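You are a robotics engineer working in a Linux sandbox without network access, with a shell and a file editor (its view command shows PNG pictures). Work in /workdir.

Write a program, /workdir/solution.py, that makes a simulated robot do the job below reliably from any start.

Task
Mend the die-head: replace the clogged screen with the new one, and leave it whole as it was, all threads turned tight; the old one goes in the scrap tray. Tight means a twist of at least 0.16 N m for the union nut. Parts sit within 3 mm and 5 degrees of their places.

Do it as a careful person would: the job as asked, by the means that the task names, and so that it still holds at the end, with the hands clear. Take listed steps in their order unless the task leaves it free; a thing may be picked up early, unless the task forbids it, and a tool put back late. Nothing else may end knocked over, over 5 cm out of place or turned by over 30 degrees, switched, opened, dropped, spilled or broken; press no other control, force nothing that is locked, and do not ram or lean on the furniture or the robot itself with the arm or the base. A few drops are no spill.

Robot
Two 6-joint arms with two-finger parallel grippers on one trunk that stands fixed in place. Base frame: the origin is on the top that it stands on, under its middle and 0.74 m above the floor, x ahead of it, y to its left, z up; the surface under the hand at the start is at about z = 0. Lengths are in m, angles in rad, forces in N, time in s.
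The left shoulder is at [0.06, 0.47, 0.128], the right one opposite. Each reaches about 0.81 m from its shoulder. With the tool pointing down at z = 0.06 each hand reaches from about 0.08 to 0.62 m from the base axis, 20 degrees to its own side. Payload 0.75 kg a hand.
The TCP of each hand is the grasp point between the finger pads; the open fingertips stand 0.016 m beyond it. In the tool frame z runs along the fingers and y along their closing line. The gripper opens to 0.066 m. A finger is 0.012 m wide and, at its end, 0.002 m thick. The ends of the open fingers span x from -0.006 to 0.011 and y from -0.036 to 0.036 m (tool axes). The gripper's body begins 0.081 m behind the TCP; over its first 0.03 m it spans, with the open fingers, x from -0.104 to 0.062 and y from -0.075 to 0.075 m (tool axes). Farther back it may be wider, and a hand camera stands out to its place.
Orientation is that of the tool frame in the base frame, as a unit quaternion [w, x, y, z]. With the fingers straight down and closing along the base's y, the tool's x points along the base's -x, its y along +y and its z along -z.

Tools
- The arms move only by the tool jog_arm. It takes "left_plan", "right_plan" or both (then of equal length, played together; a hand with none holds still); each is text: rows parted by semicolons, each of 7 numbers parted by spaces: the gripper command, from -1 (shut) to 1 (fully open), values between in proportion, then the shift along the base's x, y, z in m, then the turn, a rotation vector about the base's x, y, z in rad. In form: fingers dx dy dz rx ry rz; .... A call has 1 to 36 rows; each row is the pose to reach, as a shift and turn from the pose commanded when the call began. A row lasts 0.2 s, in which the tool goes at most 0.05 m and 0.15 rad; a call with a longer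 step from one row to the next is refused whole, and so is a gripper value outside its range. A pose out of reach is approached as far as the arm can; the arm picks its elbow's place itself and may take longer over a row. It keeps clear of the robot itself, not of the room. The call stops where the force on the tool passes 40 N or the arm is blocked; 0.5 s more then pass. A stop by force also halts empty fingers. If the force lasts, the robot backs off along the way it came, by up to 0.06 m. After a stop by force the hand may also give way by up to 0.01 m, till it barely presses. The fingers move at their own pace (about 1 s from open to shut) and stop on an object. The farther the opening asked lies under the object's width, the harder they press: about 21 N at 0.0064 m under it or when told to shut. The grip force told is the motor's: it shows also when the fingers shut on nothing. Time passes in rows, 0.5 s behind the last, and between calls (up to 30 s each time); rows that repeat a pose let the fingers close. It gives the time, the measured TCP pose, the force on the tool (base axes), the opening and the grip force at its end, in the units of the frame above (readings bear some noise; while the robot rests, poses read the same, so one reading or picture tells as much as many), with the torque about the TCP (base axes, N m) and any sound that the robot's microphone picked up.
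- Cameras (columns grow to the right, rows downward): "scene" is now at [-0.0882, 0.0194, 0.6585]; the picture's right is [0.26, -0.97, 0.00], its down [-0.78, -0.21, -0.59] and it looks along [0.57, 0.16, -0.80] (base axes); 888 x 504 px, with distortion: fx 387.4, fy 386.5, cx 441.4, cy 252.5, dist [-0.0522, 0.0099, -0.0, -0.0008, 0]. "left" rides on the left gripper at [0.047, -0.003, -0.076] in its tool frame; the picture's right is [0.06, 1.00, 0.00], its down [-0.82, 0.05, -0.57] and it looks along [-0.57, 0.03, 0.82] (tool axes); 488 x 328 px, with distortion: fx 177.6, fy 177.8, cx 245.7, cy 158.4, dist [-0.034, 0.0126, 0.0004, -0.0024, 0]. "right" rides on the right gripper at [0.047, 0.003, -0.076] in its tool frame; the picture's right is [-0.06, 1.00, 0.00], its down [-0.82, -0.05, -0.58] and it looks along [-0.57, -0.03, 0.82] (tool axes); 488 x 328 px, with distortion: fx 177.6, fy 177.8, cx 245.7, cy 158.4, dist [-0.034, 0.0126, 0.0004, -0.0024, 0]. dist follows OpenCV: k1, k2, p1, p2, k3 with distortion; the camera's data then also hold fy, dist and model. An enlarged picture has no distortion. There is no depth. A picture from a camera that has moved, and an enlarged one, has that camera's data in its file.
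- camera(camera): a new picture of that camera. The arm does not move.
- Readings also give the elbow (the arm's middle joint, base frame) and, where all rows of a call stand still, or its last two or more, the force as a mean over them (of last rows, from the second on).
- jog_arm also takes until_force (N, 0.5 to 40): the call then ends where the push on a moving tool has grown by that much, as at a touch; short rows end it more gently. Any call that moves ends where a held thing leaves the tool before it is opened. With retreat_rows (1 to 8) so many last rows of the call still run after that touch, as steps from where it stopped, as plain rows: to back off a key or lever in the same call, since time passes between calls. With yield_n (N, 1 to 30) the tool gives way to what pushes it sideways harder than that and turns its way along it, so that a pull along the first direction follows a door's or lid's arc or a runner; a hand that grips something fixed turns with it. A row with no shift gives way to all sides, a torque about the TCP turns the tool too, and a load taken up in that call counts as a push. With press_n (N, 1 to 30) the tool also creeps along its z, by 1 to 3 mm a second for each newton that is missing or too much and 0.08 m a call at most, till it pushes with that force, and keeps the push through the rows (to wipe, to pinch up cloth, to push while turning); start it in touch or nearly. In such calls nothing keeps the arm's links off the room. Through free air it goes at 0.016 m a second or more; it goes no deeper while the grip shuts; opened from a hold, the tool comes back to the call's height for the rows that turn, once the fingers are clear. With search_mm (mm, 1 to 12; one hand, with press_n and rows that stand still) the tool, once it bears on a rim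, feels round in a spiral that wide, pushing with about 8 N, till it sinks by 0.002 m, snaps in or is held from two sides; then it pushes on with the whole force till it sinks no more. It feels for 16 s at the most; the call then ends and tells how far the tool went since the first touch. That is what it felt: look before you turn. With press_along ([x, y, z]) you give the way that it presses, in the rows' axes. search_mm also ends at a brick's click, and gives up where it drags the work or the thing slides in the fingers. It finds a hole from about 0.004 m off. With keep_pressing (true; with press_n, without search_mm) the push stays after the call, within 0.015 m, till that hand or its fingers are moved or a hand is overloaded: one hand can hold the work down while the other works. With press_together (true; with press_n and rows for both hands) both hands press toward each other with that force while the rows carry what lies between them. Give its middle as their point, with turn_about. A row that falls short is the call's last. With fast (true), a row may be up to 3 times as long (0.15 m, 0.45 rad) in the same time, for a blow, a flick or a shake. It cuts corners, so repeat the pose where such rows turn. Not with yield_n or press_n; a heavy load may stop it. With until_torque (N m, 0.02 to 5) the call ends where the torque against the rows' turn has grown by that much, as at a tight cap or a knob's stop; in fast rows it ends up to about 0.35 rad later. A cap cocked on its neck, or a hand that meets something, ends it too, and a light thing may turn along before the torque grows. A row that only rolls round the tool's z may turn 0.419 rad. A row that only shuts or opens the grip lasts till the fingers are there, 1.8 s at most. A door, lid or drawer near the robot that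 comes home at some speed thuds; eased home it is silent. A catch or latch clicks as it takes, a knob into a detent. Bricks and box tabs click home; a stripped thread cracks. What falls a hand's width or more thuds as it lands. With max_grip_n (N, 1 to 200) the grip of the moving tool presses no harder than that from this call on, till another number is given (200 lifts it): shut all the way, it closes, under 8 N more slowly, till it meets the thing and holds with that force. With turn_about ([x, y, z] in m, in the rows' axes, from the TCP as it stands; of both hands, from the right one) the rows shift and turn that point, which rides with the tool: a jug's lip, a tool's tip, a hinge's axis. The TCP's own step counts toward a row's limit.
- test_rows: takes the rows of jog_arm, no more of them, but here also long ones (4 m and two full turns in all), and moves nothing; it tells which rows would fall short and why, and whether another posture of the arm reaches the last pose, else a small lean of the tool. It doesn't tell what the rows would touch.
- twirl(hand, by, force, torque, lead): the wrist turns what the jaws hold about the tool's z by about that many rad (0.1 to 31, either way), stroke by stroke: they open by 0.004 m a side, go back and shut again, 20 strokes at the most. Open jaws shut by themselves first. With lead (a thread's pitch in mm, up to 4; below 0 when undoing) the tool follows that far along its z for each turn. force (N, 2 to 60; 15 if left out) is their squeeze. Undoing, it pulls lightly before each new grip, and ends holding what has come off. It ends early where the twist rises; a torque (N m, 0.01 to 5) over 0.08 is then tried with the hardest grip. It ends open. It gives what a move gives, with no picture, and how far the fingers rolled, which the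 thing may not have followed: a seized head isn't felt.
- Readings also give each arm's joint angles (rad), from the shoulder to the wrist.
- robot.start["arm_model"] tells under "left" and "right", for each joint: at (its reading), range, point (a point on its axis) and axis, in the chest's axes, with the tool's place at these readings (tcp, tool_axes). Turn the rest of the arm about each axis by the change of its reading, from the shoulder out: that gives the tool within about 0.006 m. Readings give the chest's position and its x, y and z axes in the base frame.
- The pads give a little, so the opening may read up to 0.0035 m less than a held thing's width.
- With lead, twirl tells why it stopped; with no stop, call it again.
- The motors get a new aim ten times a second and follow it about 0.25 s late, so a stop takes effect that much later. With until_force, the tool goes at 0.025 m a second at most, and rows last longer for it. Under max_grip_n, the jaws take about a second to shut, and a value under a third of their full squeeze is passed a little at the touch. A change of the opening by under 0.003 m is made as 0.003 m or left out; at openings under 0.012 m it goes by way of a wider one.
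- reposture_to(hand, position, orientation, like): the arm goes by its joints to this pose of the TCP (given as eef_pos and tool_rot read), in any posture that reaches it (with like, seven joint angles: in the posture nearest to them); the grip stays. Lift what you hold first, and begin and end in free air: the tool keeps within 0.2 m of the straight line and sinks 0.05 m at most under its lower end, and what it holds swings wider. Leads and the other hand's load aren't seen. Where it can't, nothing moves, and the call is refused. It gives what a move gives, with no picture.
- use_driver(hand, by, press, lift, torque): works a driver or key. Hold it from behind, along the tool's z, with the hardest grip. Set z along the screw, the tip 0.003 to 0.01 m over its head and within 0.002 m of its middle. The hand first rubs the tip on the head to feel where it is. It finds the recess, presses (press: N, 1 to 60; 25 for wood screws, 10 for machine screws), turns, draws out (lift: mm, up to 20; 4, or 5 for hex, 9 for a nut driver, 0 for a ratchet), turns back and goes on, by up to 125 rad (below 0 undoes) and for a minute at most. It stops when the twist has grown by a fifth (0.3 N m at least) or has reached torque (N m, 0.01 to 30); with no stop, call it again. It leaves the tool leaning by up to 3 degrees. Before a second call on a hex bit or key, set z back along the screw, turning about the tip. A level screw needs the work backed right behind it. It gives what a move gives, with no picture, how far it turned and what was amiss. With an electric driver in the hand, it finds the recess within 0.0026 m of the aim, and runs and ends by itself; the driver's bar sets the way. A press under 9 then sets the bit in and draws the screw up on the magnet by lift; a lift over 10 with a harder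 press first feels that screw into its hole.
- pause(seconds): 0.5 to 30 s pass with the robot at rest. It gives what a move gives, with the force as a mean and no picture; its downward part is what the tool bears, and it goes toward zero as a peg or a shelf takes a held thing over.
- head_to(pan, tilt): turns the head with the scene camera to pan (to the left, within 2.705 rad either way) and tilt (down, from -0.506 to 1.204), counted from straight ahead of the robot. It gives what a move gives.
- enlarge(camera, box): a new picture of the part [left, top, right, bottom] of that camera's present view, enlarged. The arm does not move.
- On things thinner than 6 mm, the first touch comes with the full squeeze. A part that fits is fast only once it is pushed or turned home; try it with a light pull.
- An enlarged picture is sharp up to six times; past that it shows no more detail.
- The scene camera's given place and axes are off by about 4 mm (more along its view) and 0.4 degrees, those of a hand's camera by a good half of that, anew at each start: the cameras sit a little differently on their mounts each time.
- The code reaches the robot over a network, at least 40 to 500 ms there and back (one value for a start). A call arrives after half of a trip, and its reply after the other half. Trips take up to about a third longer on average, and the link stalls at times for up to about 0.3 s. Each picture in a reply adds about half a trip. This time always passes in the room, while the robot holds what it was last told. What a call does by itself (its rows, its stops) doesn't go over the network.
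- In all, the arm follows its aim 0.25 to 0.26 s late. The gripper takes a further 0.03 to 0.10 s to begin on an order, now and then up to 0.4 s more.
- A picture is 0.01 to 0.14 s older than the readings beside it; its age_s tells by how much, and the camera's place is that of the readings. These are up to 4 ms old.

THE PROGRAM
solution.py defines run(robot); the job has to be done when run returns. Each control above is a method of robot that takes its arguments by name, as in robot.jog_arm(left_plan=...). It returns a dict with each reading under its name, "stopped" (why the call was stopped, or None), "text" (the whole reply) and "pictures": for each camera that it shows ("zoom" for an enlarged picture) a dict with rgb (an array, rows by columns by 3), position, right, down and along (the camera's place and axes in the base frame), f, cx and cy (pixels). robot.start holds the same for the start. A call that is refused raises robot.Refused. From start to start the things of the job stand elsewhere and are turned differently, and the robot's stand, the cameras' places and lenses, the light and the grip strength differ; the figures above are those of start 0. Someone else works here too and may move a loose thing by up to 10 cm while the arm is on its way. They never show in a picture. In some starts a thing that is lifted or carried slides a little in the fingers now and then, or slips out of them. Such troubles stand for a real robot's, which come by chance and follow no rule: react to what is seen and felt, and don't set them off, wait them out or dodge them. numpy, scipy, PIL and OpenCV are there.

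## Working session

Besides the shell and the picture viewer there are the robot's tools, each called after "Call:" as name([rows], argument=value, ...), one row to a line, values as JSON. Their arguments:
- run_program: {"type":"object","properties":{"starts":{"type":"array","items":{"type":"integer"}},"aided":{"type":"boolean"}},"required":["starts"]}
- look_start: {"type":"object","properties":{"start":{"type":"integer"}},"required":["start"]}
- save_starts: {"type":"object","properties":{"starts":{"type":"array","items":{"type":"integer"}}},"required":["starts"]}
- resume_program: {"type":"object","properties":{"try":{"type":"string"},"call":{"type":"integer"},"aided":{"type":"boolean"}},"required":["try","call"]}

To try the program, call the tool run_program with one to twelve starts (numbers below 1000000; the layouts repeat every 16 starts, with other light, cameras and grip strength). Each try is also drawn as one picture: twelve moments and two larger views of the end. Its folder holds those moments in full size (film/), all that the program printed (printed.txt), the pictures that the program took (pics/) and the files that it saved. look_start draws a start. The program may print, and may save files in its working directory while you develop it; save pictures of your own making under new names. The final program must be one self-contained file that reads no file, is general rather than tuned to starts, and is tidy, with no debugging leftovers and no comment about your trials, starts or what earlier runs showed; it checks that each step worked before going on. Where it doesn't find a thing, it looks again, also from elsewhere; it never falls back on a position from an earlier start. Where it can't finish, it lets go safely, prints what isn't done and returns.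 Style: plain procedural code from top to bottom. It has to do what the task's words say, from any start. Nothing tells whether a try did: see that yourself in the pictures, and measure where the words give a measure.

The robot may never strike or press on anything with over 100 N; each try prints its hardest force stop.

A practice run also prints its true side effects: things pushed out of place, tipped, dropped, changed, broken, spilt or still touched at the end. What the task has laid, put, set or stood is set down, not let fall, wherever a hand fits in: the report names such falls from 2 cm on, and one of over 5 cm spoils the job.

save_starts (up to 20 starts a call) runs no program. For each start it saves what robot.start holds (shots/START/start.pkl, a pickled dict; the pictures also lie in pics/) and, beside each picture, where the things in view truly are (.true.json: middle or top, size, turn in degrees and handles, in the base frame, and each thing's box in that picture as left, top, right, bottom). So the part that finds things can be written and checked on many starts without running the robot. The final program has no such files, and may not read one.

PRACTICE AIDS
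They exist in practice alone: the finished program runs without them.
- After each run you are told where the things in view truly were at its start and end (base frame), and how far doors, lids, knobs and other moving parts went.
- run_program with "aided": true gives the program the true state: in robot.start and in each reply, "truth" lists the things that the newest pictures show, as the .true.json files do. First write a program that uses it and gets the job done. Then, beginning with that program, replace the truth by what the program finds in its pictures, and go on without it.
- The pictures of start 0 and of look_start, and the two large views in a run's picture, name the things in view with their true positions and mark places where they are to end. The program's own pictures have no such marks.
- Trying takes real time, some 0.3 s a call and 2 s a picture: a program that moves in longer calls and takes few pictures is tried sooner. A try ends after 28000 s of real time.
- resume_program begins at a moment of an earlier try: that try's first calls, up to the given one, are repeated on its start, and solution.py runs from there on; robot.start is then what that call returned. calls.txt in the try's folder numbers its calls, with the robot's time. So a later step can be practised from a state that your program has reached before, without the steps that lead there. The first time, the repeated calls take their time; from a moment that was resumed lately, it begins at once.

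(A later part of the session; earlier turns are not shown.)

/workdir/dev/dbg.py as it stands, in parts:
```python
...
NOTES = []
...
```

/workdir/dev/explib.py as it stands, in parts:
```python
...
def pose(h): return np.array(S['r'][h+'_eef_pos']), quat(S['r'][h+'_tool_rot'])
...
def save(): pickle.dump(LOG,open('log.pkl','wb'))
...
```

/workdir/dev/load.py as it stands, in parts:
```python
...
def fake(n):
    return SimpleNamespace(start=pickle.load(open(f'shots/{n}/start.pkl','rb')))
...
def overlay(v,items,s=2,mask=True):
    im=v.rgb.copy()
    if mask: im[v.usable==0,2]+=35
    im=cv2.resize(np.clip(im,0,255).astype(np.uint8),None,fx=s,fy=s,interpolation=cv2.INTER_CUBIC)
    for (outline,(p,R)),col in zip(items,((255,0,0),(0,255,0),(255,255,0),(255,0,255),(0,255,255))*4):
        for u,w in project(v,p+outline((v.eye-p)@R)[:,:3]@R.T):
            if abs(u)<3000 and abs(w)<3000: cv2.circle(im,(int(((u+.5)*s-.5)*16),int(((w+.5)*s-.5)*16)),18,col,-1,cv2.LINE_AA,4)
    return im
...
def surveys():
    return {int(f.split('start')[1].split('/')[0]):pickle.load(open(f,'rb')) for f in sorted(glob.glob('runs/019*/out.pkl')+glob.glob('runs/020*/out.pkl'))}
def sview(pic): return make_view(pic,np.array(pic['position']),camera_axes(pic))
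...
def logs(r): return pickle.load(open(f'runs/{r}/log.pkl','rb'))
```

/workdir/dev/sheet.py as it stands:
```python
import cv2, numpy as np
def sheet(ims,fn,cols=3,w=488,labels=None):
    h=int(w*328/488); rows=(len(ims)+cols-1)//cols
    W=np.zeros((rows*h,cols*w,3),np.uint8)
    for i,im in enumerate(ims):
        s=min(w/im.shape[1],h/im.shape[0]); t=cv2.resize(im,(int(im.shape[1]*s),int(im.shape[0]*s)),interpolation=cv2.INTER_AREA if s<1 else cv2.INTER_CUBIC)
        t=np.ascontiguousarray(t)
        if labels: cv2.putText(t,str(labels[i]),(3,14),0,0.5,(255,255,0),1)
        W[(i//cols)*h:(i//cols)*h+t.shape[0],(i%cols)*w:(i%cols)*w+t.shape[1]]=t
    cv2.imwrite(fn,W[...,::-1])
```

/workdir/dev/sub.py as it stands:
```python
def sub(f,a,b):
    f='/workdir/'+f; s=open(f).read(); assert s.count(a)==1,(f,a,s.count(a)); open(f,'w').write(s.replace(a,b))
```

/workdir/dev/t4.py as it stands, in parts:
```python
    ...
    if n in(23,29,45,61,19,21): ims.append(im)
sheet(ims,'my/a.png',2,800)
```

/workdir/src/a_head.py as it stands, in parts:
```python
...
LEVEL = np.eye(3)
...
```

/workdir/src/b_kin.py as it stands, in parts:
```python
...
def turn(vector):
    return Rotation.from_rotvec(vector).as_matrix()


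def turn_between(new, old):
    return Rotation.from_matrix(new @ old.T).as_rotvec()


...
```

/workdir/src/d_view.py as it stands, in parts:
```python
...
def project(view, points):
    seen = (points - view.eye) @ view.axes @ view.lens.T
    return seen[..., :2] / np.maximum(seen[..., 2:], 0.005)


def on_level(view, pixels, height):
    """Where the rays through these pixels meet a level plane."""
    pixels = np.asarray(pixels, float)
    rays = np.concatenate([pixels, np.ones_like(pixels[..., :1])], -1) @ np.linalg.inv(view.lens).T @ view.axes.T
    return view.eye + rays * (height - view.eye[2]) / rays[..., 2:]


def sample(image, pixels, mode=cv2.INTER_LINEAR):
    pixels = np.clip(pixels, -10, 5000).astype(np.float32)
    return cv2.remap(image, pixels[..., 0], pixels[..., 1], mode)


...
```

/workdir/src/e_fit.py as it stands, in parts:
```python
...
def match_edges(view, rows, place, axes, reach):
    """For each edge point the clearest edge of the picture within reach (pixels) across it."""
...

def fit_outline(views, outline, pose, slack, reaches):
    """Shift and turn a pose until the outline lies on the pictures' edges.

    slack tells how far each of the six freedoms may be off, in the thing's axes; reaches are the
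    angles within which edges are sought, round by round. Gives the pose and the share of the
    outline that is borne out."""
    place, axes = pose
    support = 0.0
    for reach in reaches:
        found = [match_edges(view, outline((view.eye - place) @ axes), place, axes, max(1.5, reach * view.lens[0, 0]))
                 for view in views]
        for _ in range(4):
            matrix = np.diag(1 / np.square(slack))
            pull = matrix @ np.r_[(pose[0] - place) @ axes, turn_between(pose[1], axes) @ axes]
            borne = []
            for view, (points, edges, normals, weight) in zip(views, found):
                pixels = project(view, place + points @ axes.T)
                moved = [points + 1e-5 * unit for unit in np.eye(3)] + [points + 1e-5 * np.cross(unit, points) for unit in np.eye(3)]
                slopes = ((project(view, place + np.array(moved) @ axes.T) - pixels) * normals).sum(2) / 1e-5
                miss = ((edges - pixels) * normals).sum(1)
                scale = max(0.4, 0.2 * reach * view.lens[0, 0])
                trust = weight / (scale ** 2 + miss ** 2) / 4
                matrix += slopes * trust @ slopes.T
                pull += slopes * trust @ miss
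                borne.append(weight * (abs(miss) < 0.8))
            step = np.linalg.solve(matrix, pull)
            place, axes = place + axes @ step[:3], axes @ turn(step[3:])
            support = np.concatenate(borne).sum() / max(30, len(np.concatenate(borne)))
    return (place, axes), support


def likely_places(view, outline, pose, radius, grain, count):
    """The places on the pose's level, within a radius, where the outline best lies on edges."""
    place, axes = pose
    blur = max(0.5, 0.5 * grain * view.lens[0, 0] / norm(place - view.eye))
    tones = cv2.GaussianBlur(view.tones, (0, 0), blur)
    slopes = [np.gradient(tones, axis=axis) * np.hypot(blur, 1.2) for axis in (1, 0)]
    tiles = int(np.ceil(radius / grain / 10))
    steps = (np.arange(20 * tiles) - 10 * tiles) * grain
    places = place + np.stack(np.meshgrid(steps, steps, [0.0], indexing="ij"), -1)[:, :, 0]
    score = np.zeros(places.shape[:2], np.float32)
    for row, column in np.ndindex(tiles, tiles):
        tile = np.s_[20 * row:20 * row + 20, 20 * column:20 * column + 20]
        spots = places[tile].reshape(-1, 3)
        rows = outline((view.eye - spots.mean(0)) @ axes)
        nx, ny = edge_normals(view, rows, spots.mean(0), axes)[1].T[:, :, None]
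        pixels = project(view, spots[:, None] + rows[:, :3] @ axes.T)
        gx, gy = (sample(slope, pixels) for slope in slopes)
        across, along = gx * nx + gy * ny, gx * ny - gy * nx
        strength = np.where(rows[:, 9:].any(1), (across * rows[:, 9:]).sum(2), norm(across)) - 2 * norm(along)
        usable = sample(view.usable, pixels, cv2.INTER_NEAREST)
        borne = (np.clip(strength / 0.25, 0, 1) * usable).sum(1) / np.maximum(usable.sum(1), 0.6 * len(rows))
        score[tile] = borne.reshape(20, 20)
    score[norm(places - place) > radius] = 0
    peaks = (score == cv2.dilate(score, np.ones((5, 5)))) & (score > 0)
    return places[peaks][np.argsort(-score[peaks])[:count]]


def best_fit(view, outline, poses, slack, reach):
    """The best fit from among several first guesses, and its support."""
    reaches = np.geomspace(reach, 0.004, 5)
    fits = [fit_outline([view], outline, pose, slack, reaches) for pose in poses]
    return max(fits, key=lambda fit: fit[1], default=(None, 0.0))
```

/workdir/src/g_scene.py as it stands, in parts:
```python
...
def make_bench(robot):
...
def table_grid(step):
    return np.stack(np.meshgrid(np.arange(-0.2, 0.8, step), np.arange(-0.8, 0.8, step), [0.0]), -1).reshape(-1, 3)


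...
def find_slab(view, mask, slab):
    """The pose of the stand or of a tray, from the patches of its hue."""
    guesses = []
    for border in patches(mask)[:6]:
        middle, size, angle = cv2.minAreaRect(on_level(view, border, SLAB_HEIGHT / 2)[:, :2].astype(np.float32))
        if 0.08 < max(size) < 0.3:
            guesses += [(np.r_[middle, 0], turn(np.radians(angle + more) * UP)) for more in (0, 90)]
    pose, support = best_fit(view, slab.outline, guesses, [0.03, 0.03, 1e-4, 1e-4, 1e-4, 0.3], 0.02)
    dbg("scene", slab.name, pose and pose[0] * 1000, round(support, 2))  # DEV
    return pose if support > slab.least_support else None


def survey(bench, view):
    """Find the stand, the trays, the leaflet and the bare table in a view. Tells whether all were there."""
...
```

View /workdir/my/a.png

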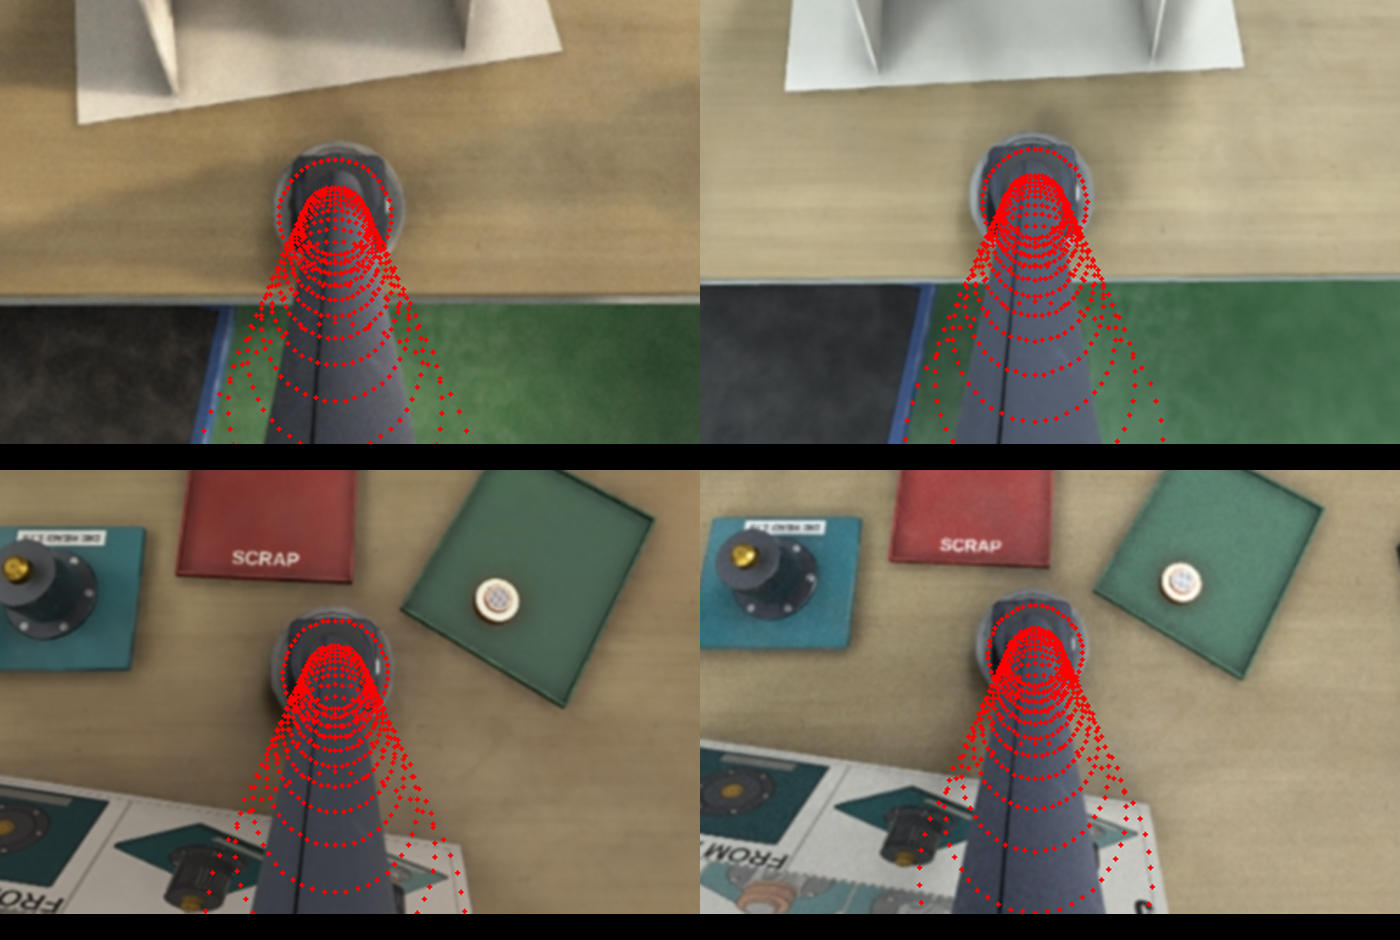

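```bash
cd /workdir && cat > dev/t5.py <<'E'
exec(open('dev/load.py').read())
S=surveys(); ims=[]
for n,o in S.items():
    b=make_bench(fake(n)); v=sview(o['scene']); NOTES.clear(); ok=survey(b,v)
    print(n,ok,[x[10:] for x in NOTES], np.array(o['truth']['die head stand']['centre'])*1e3)
E
python dev/t5.py
```

```text
16 False ['die-head [513.8 281.   -0. ] 0.59'] [522. 290.  20.]
17 False ['die-head [497.9 201.7  -0. ] 0.72', 'scrap tray [577.4 -31.5  -0. ] 0.75', 'spares tray [ 542.5 -261.2   -0. ] 0.57'] [497. 202.  20.]
18 True ['die-head [441.6 258.1  -0. ] 0.88', 'scrap tray [475.6  14.6  -0. ] 1.0', 'spares tray [ 487.2 -236.3   -0. ] 0.97'] [440. 249.  20.]
19 False ['die-head [529.4 225.2  -0. ] 0.73', 'scrap tray [560.3  12.   -0. ] 0.59'] [537. 226.  20.]
20 True ['die-head [565.2 267.9  -0. ] 0.86', 'scrap tray [579.7  25.   -0. ] 1.0', 'spares tray [ 520.8 -243.3   -0. ] 1.0'] [557. 259.  20.]
21 True ['die-head [570.2 264.3  -0. ] 0.89', 'scrap tray [543.3  11.1  -0. ] 0.98', 'spares tray [ 490.4 -259.7   -0. ] 1.0'] [566. 267.  20.]
22 True ['die-head [449.8 231.8  -0. ] 0.86', 'scrap tray [543.6 -33.5  -0. ] 0.82', 'spares tray [ 500.6 -269.4   -0. ] 0.76'] [451. 231.  20.]
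23 True ['die-head [475.7 306.    0. ] 0.87', 'scrap tray [458.4  44.9   0. ] 0.91', 'spares tray [ 503.3 -172.7    0. ] 0.73'] [464. 301.  20.]
24 True ['die-head [457.2 240.4  -0. ] 0.86', 'scrap tray [517.9  21.8  -0. ] 0.92', 'spares tray [ 535.1 -286.8   -0. ] 0.99'] [451. 244.  20.]
25 False ['die-head [419.6 250.2  -0. ] 0.61', 'scrap tray [492.9  12.6  -0. ] 0.5'] [422. 257.  20.]
26 True ['die-head [414.9 211.7  -0. ] 0.84', 'scrap tray [525.9 -13.3  -0. ] 0.77', 'spares tray [ 470.7 -297.7   -0. ] 0.82'] [416. 205.  20.]
27 False ['die-head [465.7 247.3  -0. ] 0.78', 'scrap tray [489.4  -8.9  -0. ] 0.7', 'spares tray [ 598.3 -242.1   -0. ] 0.5'] [468. 244.  20.]
28 False ['die-head [496.5 250.9  -0. ] 0.77', 'scrap tray [514.4  -8.8  -0. ] 0.5'] [494. 258.  20.]
29 True ['die-head [ 65.6 251.4  -0. ] 0.89', 'scrap tray [181.1  60.8  -0. ] 0.82', 'spares tray [  97.6 -175.5   -0. ] 0.65'] [ 67. 247.  20.]
30 False ['die-head [478.4 270.5  -0. ] 0.86', 'scrap tray [459.1  41.   -0. ] 0.56'] [480. 271.  20.]
31 True ['die-head [490.9 224.4  -0. ] 0.86', 'scrap tray [487.6  -0.3  -0. ] 1.0', 'spares tray [ 484.9 -284.9   -0. ] 0.99'] [484. 220.  20.]
45 True ['die-head [ 68.9 255.1   0. ] 0.87', 'scrap tray [186.3  63.4   0. ] 1.0', 'spares tray [ 102.5 -175.8   -0. ] 0.98'] [ 67. 247.  20.]
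61 False ['die-head [ 66.2 255.4  -0. ] 0.91', 'scrap tray [182.9  65.2  -0. ] 0.85', 'spares tray [ 100.8 -171.5   -0. ] 0.57'] [ 67. 247.  20.]
```

```bash
cd /workdir && cat > dev/t5.py <<'E'
exec(open('dev/load.py').read())
S=surveys(); ims=[]
for n in (16,25,27,28):
    o=S[n]; b=make_bench(fake(n)); v=sview(o['scene']); 
    for s in (b.stand,b.scrap,b.spares): s.least_support=0
    ok=survey(b,v)
    ims.append(overlay(v,[(s.outline,(s.place,s.axes)) for s in (b.stand,b.scrap,b.spares)],4)[0:700,900:2800])
sheet(ims,'my/a.png',1,1300)
E
python dev/t5.py
```

```text
(no output)
```

View /workdir/my/a.png

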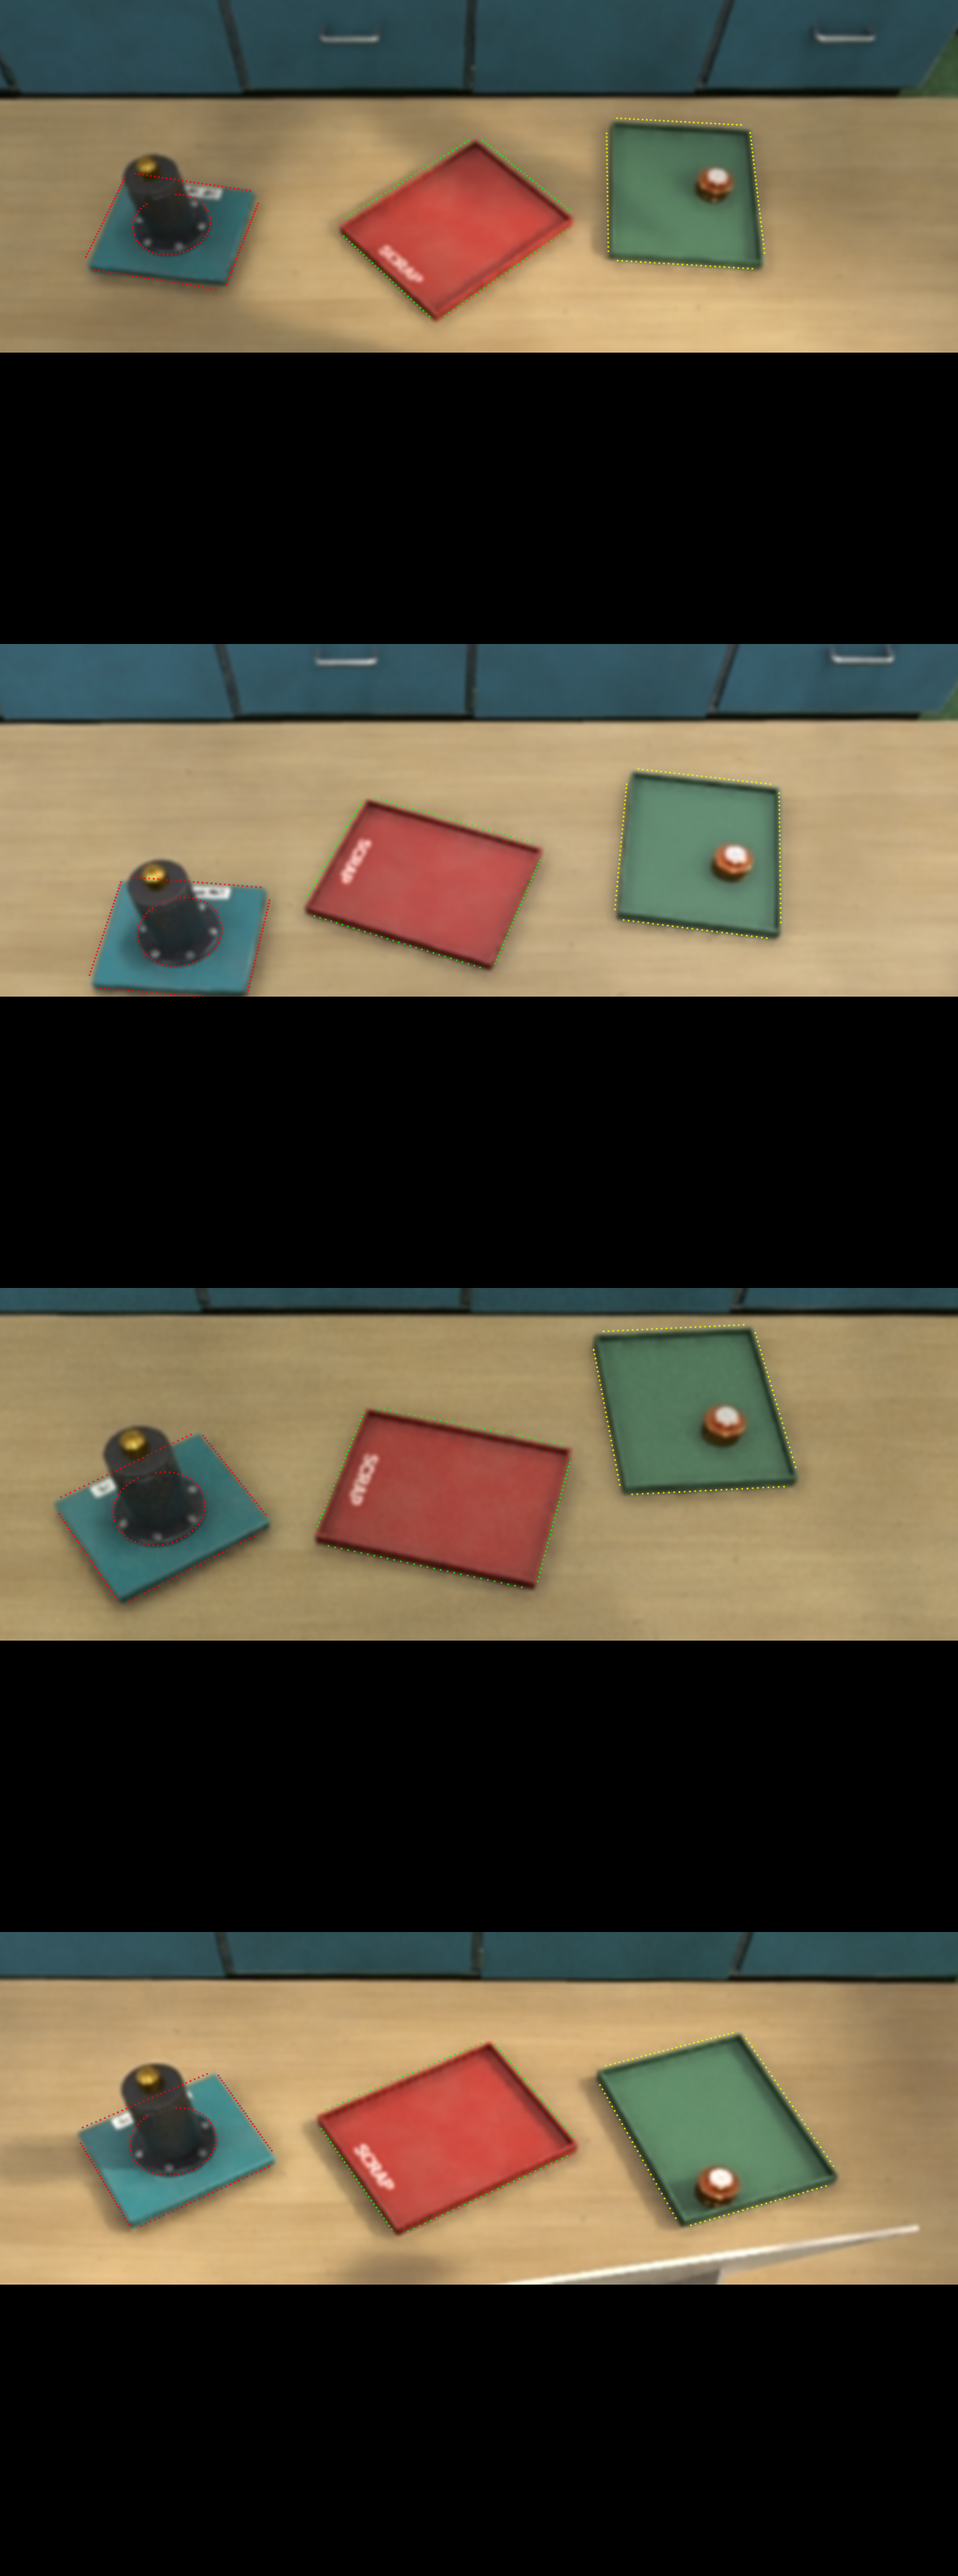

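```bash
cd /workdir && cat > dev/sheet.py <<'E'
import numpy as np, cv2
from PIL import Image
def sheet(ims,fn,cols=3,w=500):
    ims=[np.asarray(Image.open(i).convert('RGB')) if isinstance(i,str) else np.clip(np.asarray(i),0,255).astype(np.uint8) for i in ims]
    ims=[cv2.resize(i,(w,int(i.shape[0]*w/i.shape[1])),interpolation=cv2.INTER_AREA) for i in ims]
    h=max(i.shape[0] for i in ims); S=np.zeros((h*((len(ims)+cols-1)//cols),w*cols,3),np.uint8)
    for k,i in enumerate(ims): S[k//cols*h:k//cols*h+i.shape[0],k%cols*w:k%cols*w+w]=i
    Image.fromarray(S).save(fn)
E
python - <<'E'
exec(open('/workdir/dev/sub.py').read())
sub('src/g_scene.py','[0.03, 0.03, 1e-4, 1e-4, 1e-4, 0.3], 0.02)','[0.03, 0.03, 0.02, 1e-4, 1e-4, 0.3], 0.02)')
sub('src/g_scene.py','return pose if support > slab.least_support else None','return (on_level(view, project(view, pose[0]), 0), pose[1]) if support > slab.least_support else None')
sub('dev/t4.py',"sheet(ims,'my/a.png',2,800)","sheet(ims,'my/a.png',2,650)")
E
python dev/t4.py
```

```text
16 True 1.2s (array([-8.3, -9.4]), 0) (array([-12. ,   2.3]), 0) ['0.82', '1.0', '1.0'] leaf 6 new [-13.4   0.9] ['0.37', '0.12', '0.10', '0.09', '0.08']
17 True 1.1s (array([ 0.2, -0.9]), 0) (array([0.7, 0.1]), 1) ['0.87', '0.99', '1.0'] leaf 6 new [ 0.6 -0.7] ['0.36', '0.15', '0.15', '0.15', '0.14']
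18 True 1.1s (array([1.5, 9.1]), 0) (array([-2.6,  9.6]), 0) ['0.89', '1.0', '1.0'] leaf 9 new [-3.8  7.3] ['0.44', '0.17', '0.17', '0.15', '0.13']
19 True 1.1s (array([-7.8, -0.9]), 0) (array([-8.4,  4.3]), 1) ['0.88', '1.0', '0.95'] leaf 5 new [-10.2   4.2] ['0.31', '0.14', '0.14', '0.12', '0.11']
20 True 1.1s (array([8. , 8.9]), 1) (array([5.7, 4.7]), 0) ['0.85', '1.0', '1.0'] leaf 7 new [5.6 3.5] ['0.39', '0.17', '0.16', '0.16', '0.14']
21 True 1.1s (array([ 3.6, -2.9]), 0) (array([ 2.1, -2.7]), 0) ['0.89', '1.0', '1.0'] leaf 7 new [ 1.3 -3. ] ['0.42', '0.20', '0.17', '0.12', '0.10']
22 True 1.1s (array([-1.9,  0.6]), 0) (array([-4.8,  2.4]), 0) ['0.88', '1.0', '1.0'] leaf 5 new [-5.8  2.3] ['0.43', '0.19', '0.17', '0.14', '0.12']
23 True 1.1s (array([11.7,  5.2]), 0) (array([ 7.7, -3.5]), 0) ['0.87', '0.98', '0.79'] leaf 27 new [10.2 -4.3] ['0.33', '0.14', '0.14', '0.12', '0.11']
24 True 1.0s (array([ 5.5, -3.6]), 0) (array([ 2.7, -4.9]), 0) ['0.83', '1.0', '0.99'] leaf 5 new [ 1.4 -5.6] ['0.37', '0.19', '0.16', '0.13', '0.12']
25 True 1.1s (array([-2.9, -6.7]), 0) (array([-5.1,  2.1]), 0) ['0.85', '1.0', '1.0'] leaf 9 new [-5.7  1. ] ['0.40', '0.10', '0.10', '0.07', '0.07']
26 True 1.1s (array([-1.6,  6.6]), 1) (array([-1.5,  8.8]), 0) ['0.86', '1.0', '1.0'] leaf 8 new [-2.4  6.9] ['0.43', '0.13', '0.13', '0.12', '0.09']
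27 True 1.1s (array([-3.1,  3.2]), 0) None ['0.85', '0.96', '1.0'] leaf 3 new [-8.1  6.1] ['0.36', '0.11', '0.10', '0.10', '0.10']
28 True 1.1s (array([ 1.7, -7.4]), -1) (array([-5.4, -4.2]), 0) ['0.87', '1.0', '1.0'] leaf 9 new [-4.3 -4.6] ['0.36', '0.15', '0.15', '0.15', '0.11']
29 True 1.1s (array([-1.5,  4.4]), 0) None ['0.9', '0.97', '1.0'] leaf None new [-2.7  3.2] ['0.55', '0.11', '0.08', '0.08', '0.05']
30 True 1.2s (array([-2.3, -0.3]), 0) (array([-4.,  6.]), 1) ['0.91', '1.0', '1.0'] leaf 3 new [-3.5  3.8] ['0.38', '0.19', '0.17', '0.16', '0.12']
31 True 1.1s (array([6.5, 4.5]), 0) (array([1.7, 1.1]), 0) ['0.84', '1.0', '1.0'] leaf 3 new [ 0.6 -0. ] ['0.46', '0.18', '0.14', '0.13', '0.11']
45 True 1.1s (array([2.1, 8.1]), 0) None ['0.87', '1.0', '0.98'] leaf None new [2.5 2.7] ['0.54', '0.17', '0.15', '0.14', '0.13']
61 True 1.1s (array([-0.8,  8.4]), 0) None ['0.91', '0.98', '1.0'] leaf None new [-0.1  6.5] ['0.53', '0.13', '0.09', '0.09', '0.07']
```

View /workdir/my/a.png

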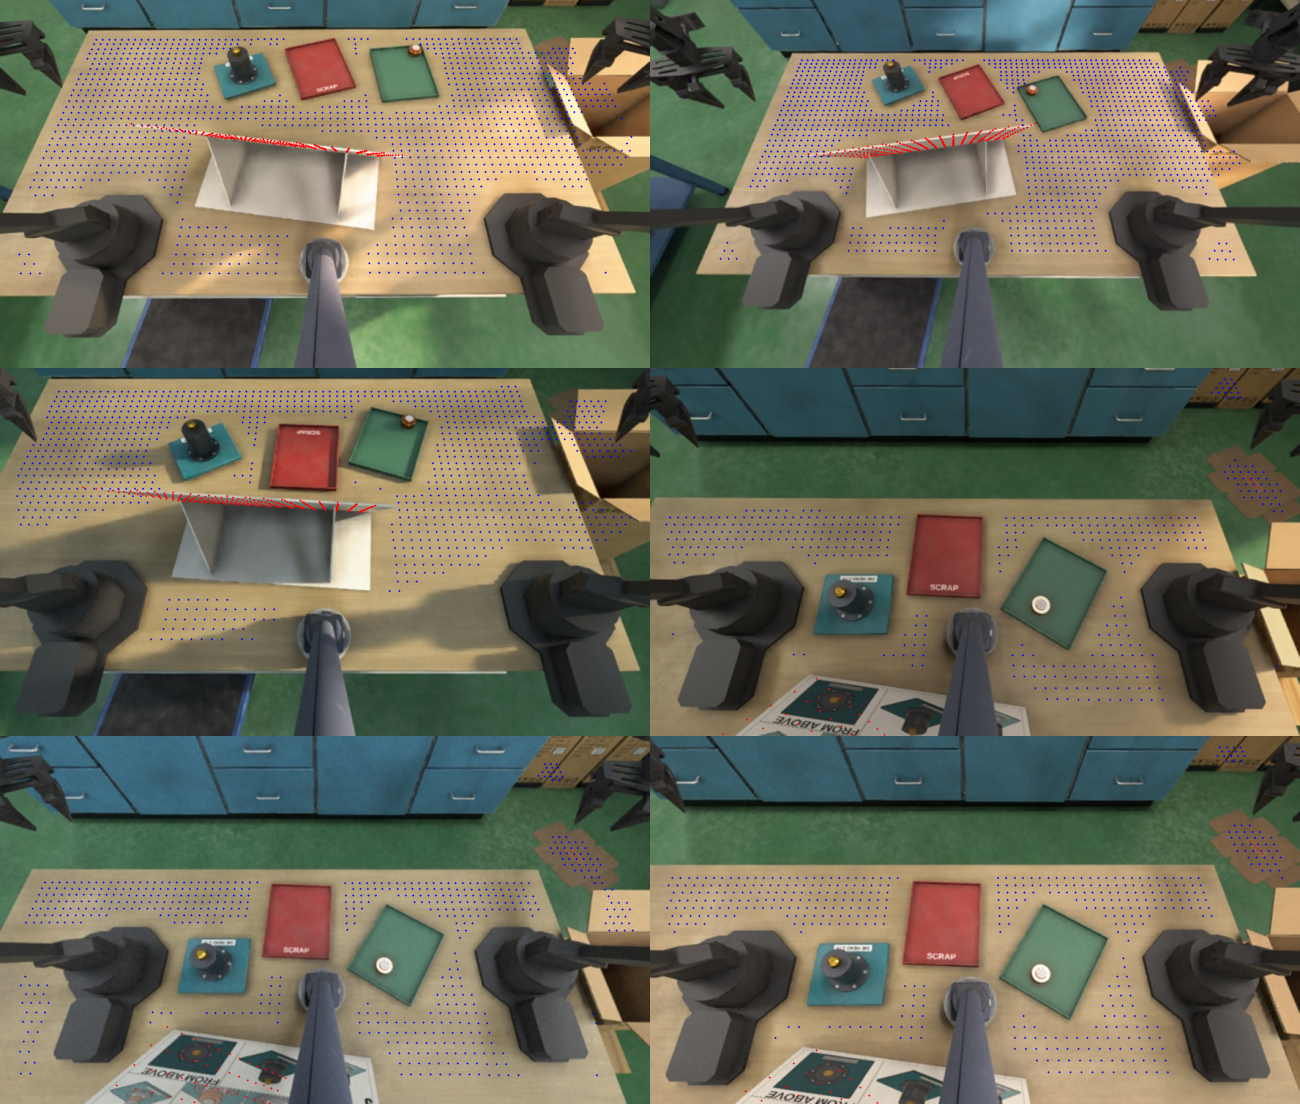

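```bash
cd /workdir && python - <<'E'
exec(open('/workdir/dev/sub.py').read())
sub('src/e_fit.py','''def fit_outline(views, outline, pose, slack, reaches):
    """Shift and turn a pose until the outline lies on the pictures' edges.

    slack tells how far each of the six freedoms may be off, in the thing's axes; reaches are the
    angles within which edges are sought, round by round. Gives the pose and the share of the
    outline that is borne out."""
    place, axes = pose
    support = 0.0
    for reach in reaches:
        found = [match_edges(view, outline((view.eye - place) @ axes), place, axes, max(1.5, reach * view.lens[0, 0]))
                 for view in views]
        for _ in range(4):
            matrix = np.diag(1 / np.square(slack))
            pull = matrix @ np.r_[(pose[0] - place) @ axes, turn_between(pose[1], axes) @ axes]
            borne = []
            for view, (points, edges, normals, weight) in zip(views, found):
                pixels = project(view, place + points @ axes.T)
                moved = [points + 1e-5 * unit for unit in np.eye(3)] + [points + 1e-5 * np.cross(unit, points) for unit in np.eye(3)]
                slopes = ((project(view, place + np.array(moved) @ axes.T) - pixels) * normals).sum(2) / 1e-5
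                miss = ((edges - pixels) * normals).sum(1)
                scale = max(0.4, 0.2 * reach * view.lens[0, 0])
                trust = weight / (scale ** 2 + miss ** 2) / 4
                matrix += slopes * trust @ slopes.T
                pull += slopes * trust @ miss
                borne.append(weight * (abs(miss) < 0.8))
            step = np.linalg.solve(matrix, pull)
            place, axes = place + axes @ step[:3], axes @ turn(step[3:])
            support = np.concatenate(borne).sum() / max(30, len(np.concatenate(borne)))
    return (place, axes), support
''','''def fit_outline(view, outline, pose, slack, angle):
    """Shift and turn a pose until the outline lies on the picture's edges.

    slack tells how far each of the six freedoms may be off, in the thing's axes, and angle how far
    away edges are sought at first. Gives the pose and the share of the outline that is borne out."""
    place, axes = pose
    stiffness = np.diag(1 / np.square(slack))
    for reach in np.geomspace(angle * view.lens[0, 0], 1.5, 5):
        points, edges, normals, weight = match_edges(view, outline((view.eye - place) @ axes), place, axes, reach)
        nudged = np.array([points + 1e-5 * unit for unit in LEVEL] + [points + 1e-5 * np.cross(unit, points) for unit in LEVEL])
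        for _ in range(4):
            pixels = project(view, place + points @ axes.T)
            slopes = ((project(view, place + nudged @ axes.T) - pixels) * normals).sum(2) / 1e-5
            miss = ((edges - pixels) * normals).sum(1)
            trusted = slopes * weight / (max(0.4, 0.2 * reach) ** 2 + miss ** 2) / 4
            back = np.r_[(pose[0] - place) @ axes, turn_between(pose[1], axes) @ axes]
            step = np.linalg.solve(stiffness + trusted @ slopes.T, stiffness @ back + trusted @ miss)
            place, axes = place + axes @ step[:3], axes @ turn(step[3:])
    return (place, axes), weight[abs(miss) < 0.8].sum() / max(30, len(weight))
''')
sub('src/e_fit.py','''def best_fit(view, outline, poses, slack, reach):
    """The best fit from among several first guesses, and its support."""
    reaches = np.geomspace(reach, 0.004, 5)
    fits = [fit_outline([view], outline, pose, slack, reaches) for pose in poses]
''','''def best_fit(view, outline, poses, slack, angle):
    """The best fit from among several first guesses, and its support."""
    fits = [fit_outline(view, outline, pose, slack, angle) for pose in poses]
''')
sub('src/e_fit.py','''indexing="ij"), -1)[:, :, 0]
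''','''indexing="ij"), -1)[:, :, 0] @ axes.T
''')
E
python dev/t4.py | sed 's/.*\(\[.0.*leaf\)/\1/'
cat > dev/t5.py <<'E'
exec(open('dev/load.py').read())
np.set_printoptions(precision=2)
S=surveys()
for n in S:
    view=sview(S[n]['scene']); logs = np.log(view.rgb + 8)
    warm = sample(logs, project(view, table_grid(0.02))[None])[0]
    wood = np.median(warm[(warm[:, 0] > warm[:, 1] - 0.03) & (warm[:, 1] > warm[:, 2] + 0.1)], axis=0)
    if n==23:
        for (x,y) in ((150,230),(200,200),(200,110),(520,390),(350,230),(470,260)):
            d=logs[y,x]-wood; print(x,y,d[0]-d[1],d[2]-d[1],d[1])
E
python dev/t5.py
```

```text
['0.85', '1.0', '1.0'] leaf 6 new [-13.    0.9] ['0.64', '0.31', '0.26', '0.22', '0.18']
['0.88', '1.0', '1.0'] leaf 6 new [ 1.  -0.9] ['0.74', '0.41', '0.40', '0.39', '0.33']
['0.89', '1.0', '1.0'] leaf 9 new [-3.5  7.3] ['0.77', '0.40', '0.40', '0.34', '0.29']
['0.88', '1.0', '0.96'] leaf 5 new [-9.9  4.1] ['0.60', '0.36', '0.33', '0.28', '0.26']
['0.86', '1.0', '1.0'] leaf 7 new [6.2 3.5] ['0.75', '0.39', '0.36', '0.29', '0.23']
['0.89', '1.0', '1.0'] leaf 7 new [ 1.9 -3.1] ['0.79', '0.40', '0.37', '0.34', '0.29']
['0.87', '1.0', '1.0'] leaf 5 new [-5.2  2.1] ['0.75', '0.42', '0.42', '0.36', '0.30']
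['0.87', '0.98', '0.79'] leaf 27 new [10.7 -4.4] ['0.78', '0.38', '0.35', '0.34', '0.34']
['0.84', '1.0', '1.0'] leaf 5 new [ 2.  -5.7] ['0.80', '0.38', '0.33', '0.31', '0.29']
['0.87', '1.0', '1.0'] leaf 9 new [-5.2  0.9] ['0.64', '0.27', '0.27', '0.22', '0.20']
['0.86', '1.0', '1.0'] leaf 8 new [-1.9  6.7] ['0.70', '0.36', '0.31', '0.30', '0.30']
['0.86', '0.99', '1.0'] leaf 3 new [-7.6  6. ] ['0.71', '0.37', '0.25', '0.25', '0.23']
['0.88', '1.0', '1.0'] leaf 9 new [-4.1 -4.6] ['0.71', '0.41', '0.37', '0.28', '0.27']
['0.91', '0.98', '1.0'] leaf None new [-2.6  3.1] ['0.74', '0.23', '0.21', '0.17', '0.17']
['0.91', '1.0', '1.0'] leaf 3 new [-3.2  3.9] ['0.66', '0.43', '0.41', '0.38', '0.37']
['0.86', '1.0', '1.0'] leaf 3 new [ 1.1 -0.2] ['0.79', '0.41', '0.31', '0.28', '0.25']
['0.89', '1.0', '0.99'] leaf None new [2.5 2.8] ['0.78', '0.34', '0.29', '0.29', '0.26']
['0.92', '0.99', '1.0'] leaf None new [0.  6.5] ['0.76', '0.29', '0.23', '0.23', '0.22']
150 230 -0.08302641 0.13385725 -0.42101336
200 200 -0.033558846 0.06344557 -0.25053215
200 110 -0.009874821 0.033465862 -0.08475447
520 390 -0.013651371 0.017038822 0.103247166
350 230 -0.17039919 0.31190968 -0.2570982
470 260 -0.07994175 0.1904831 0.41907167
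```

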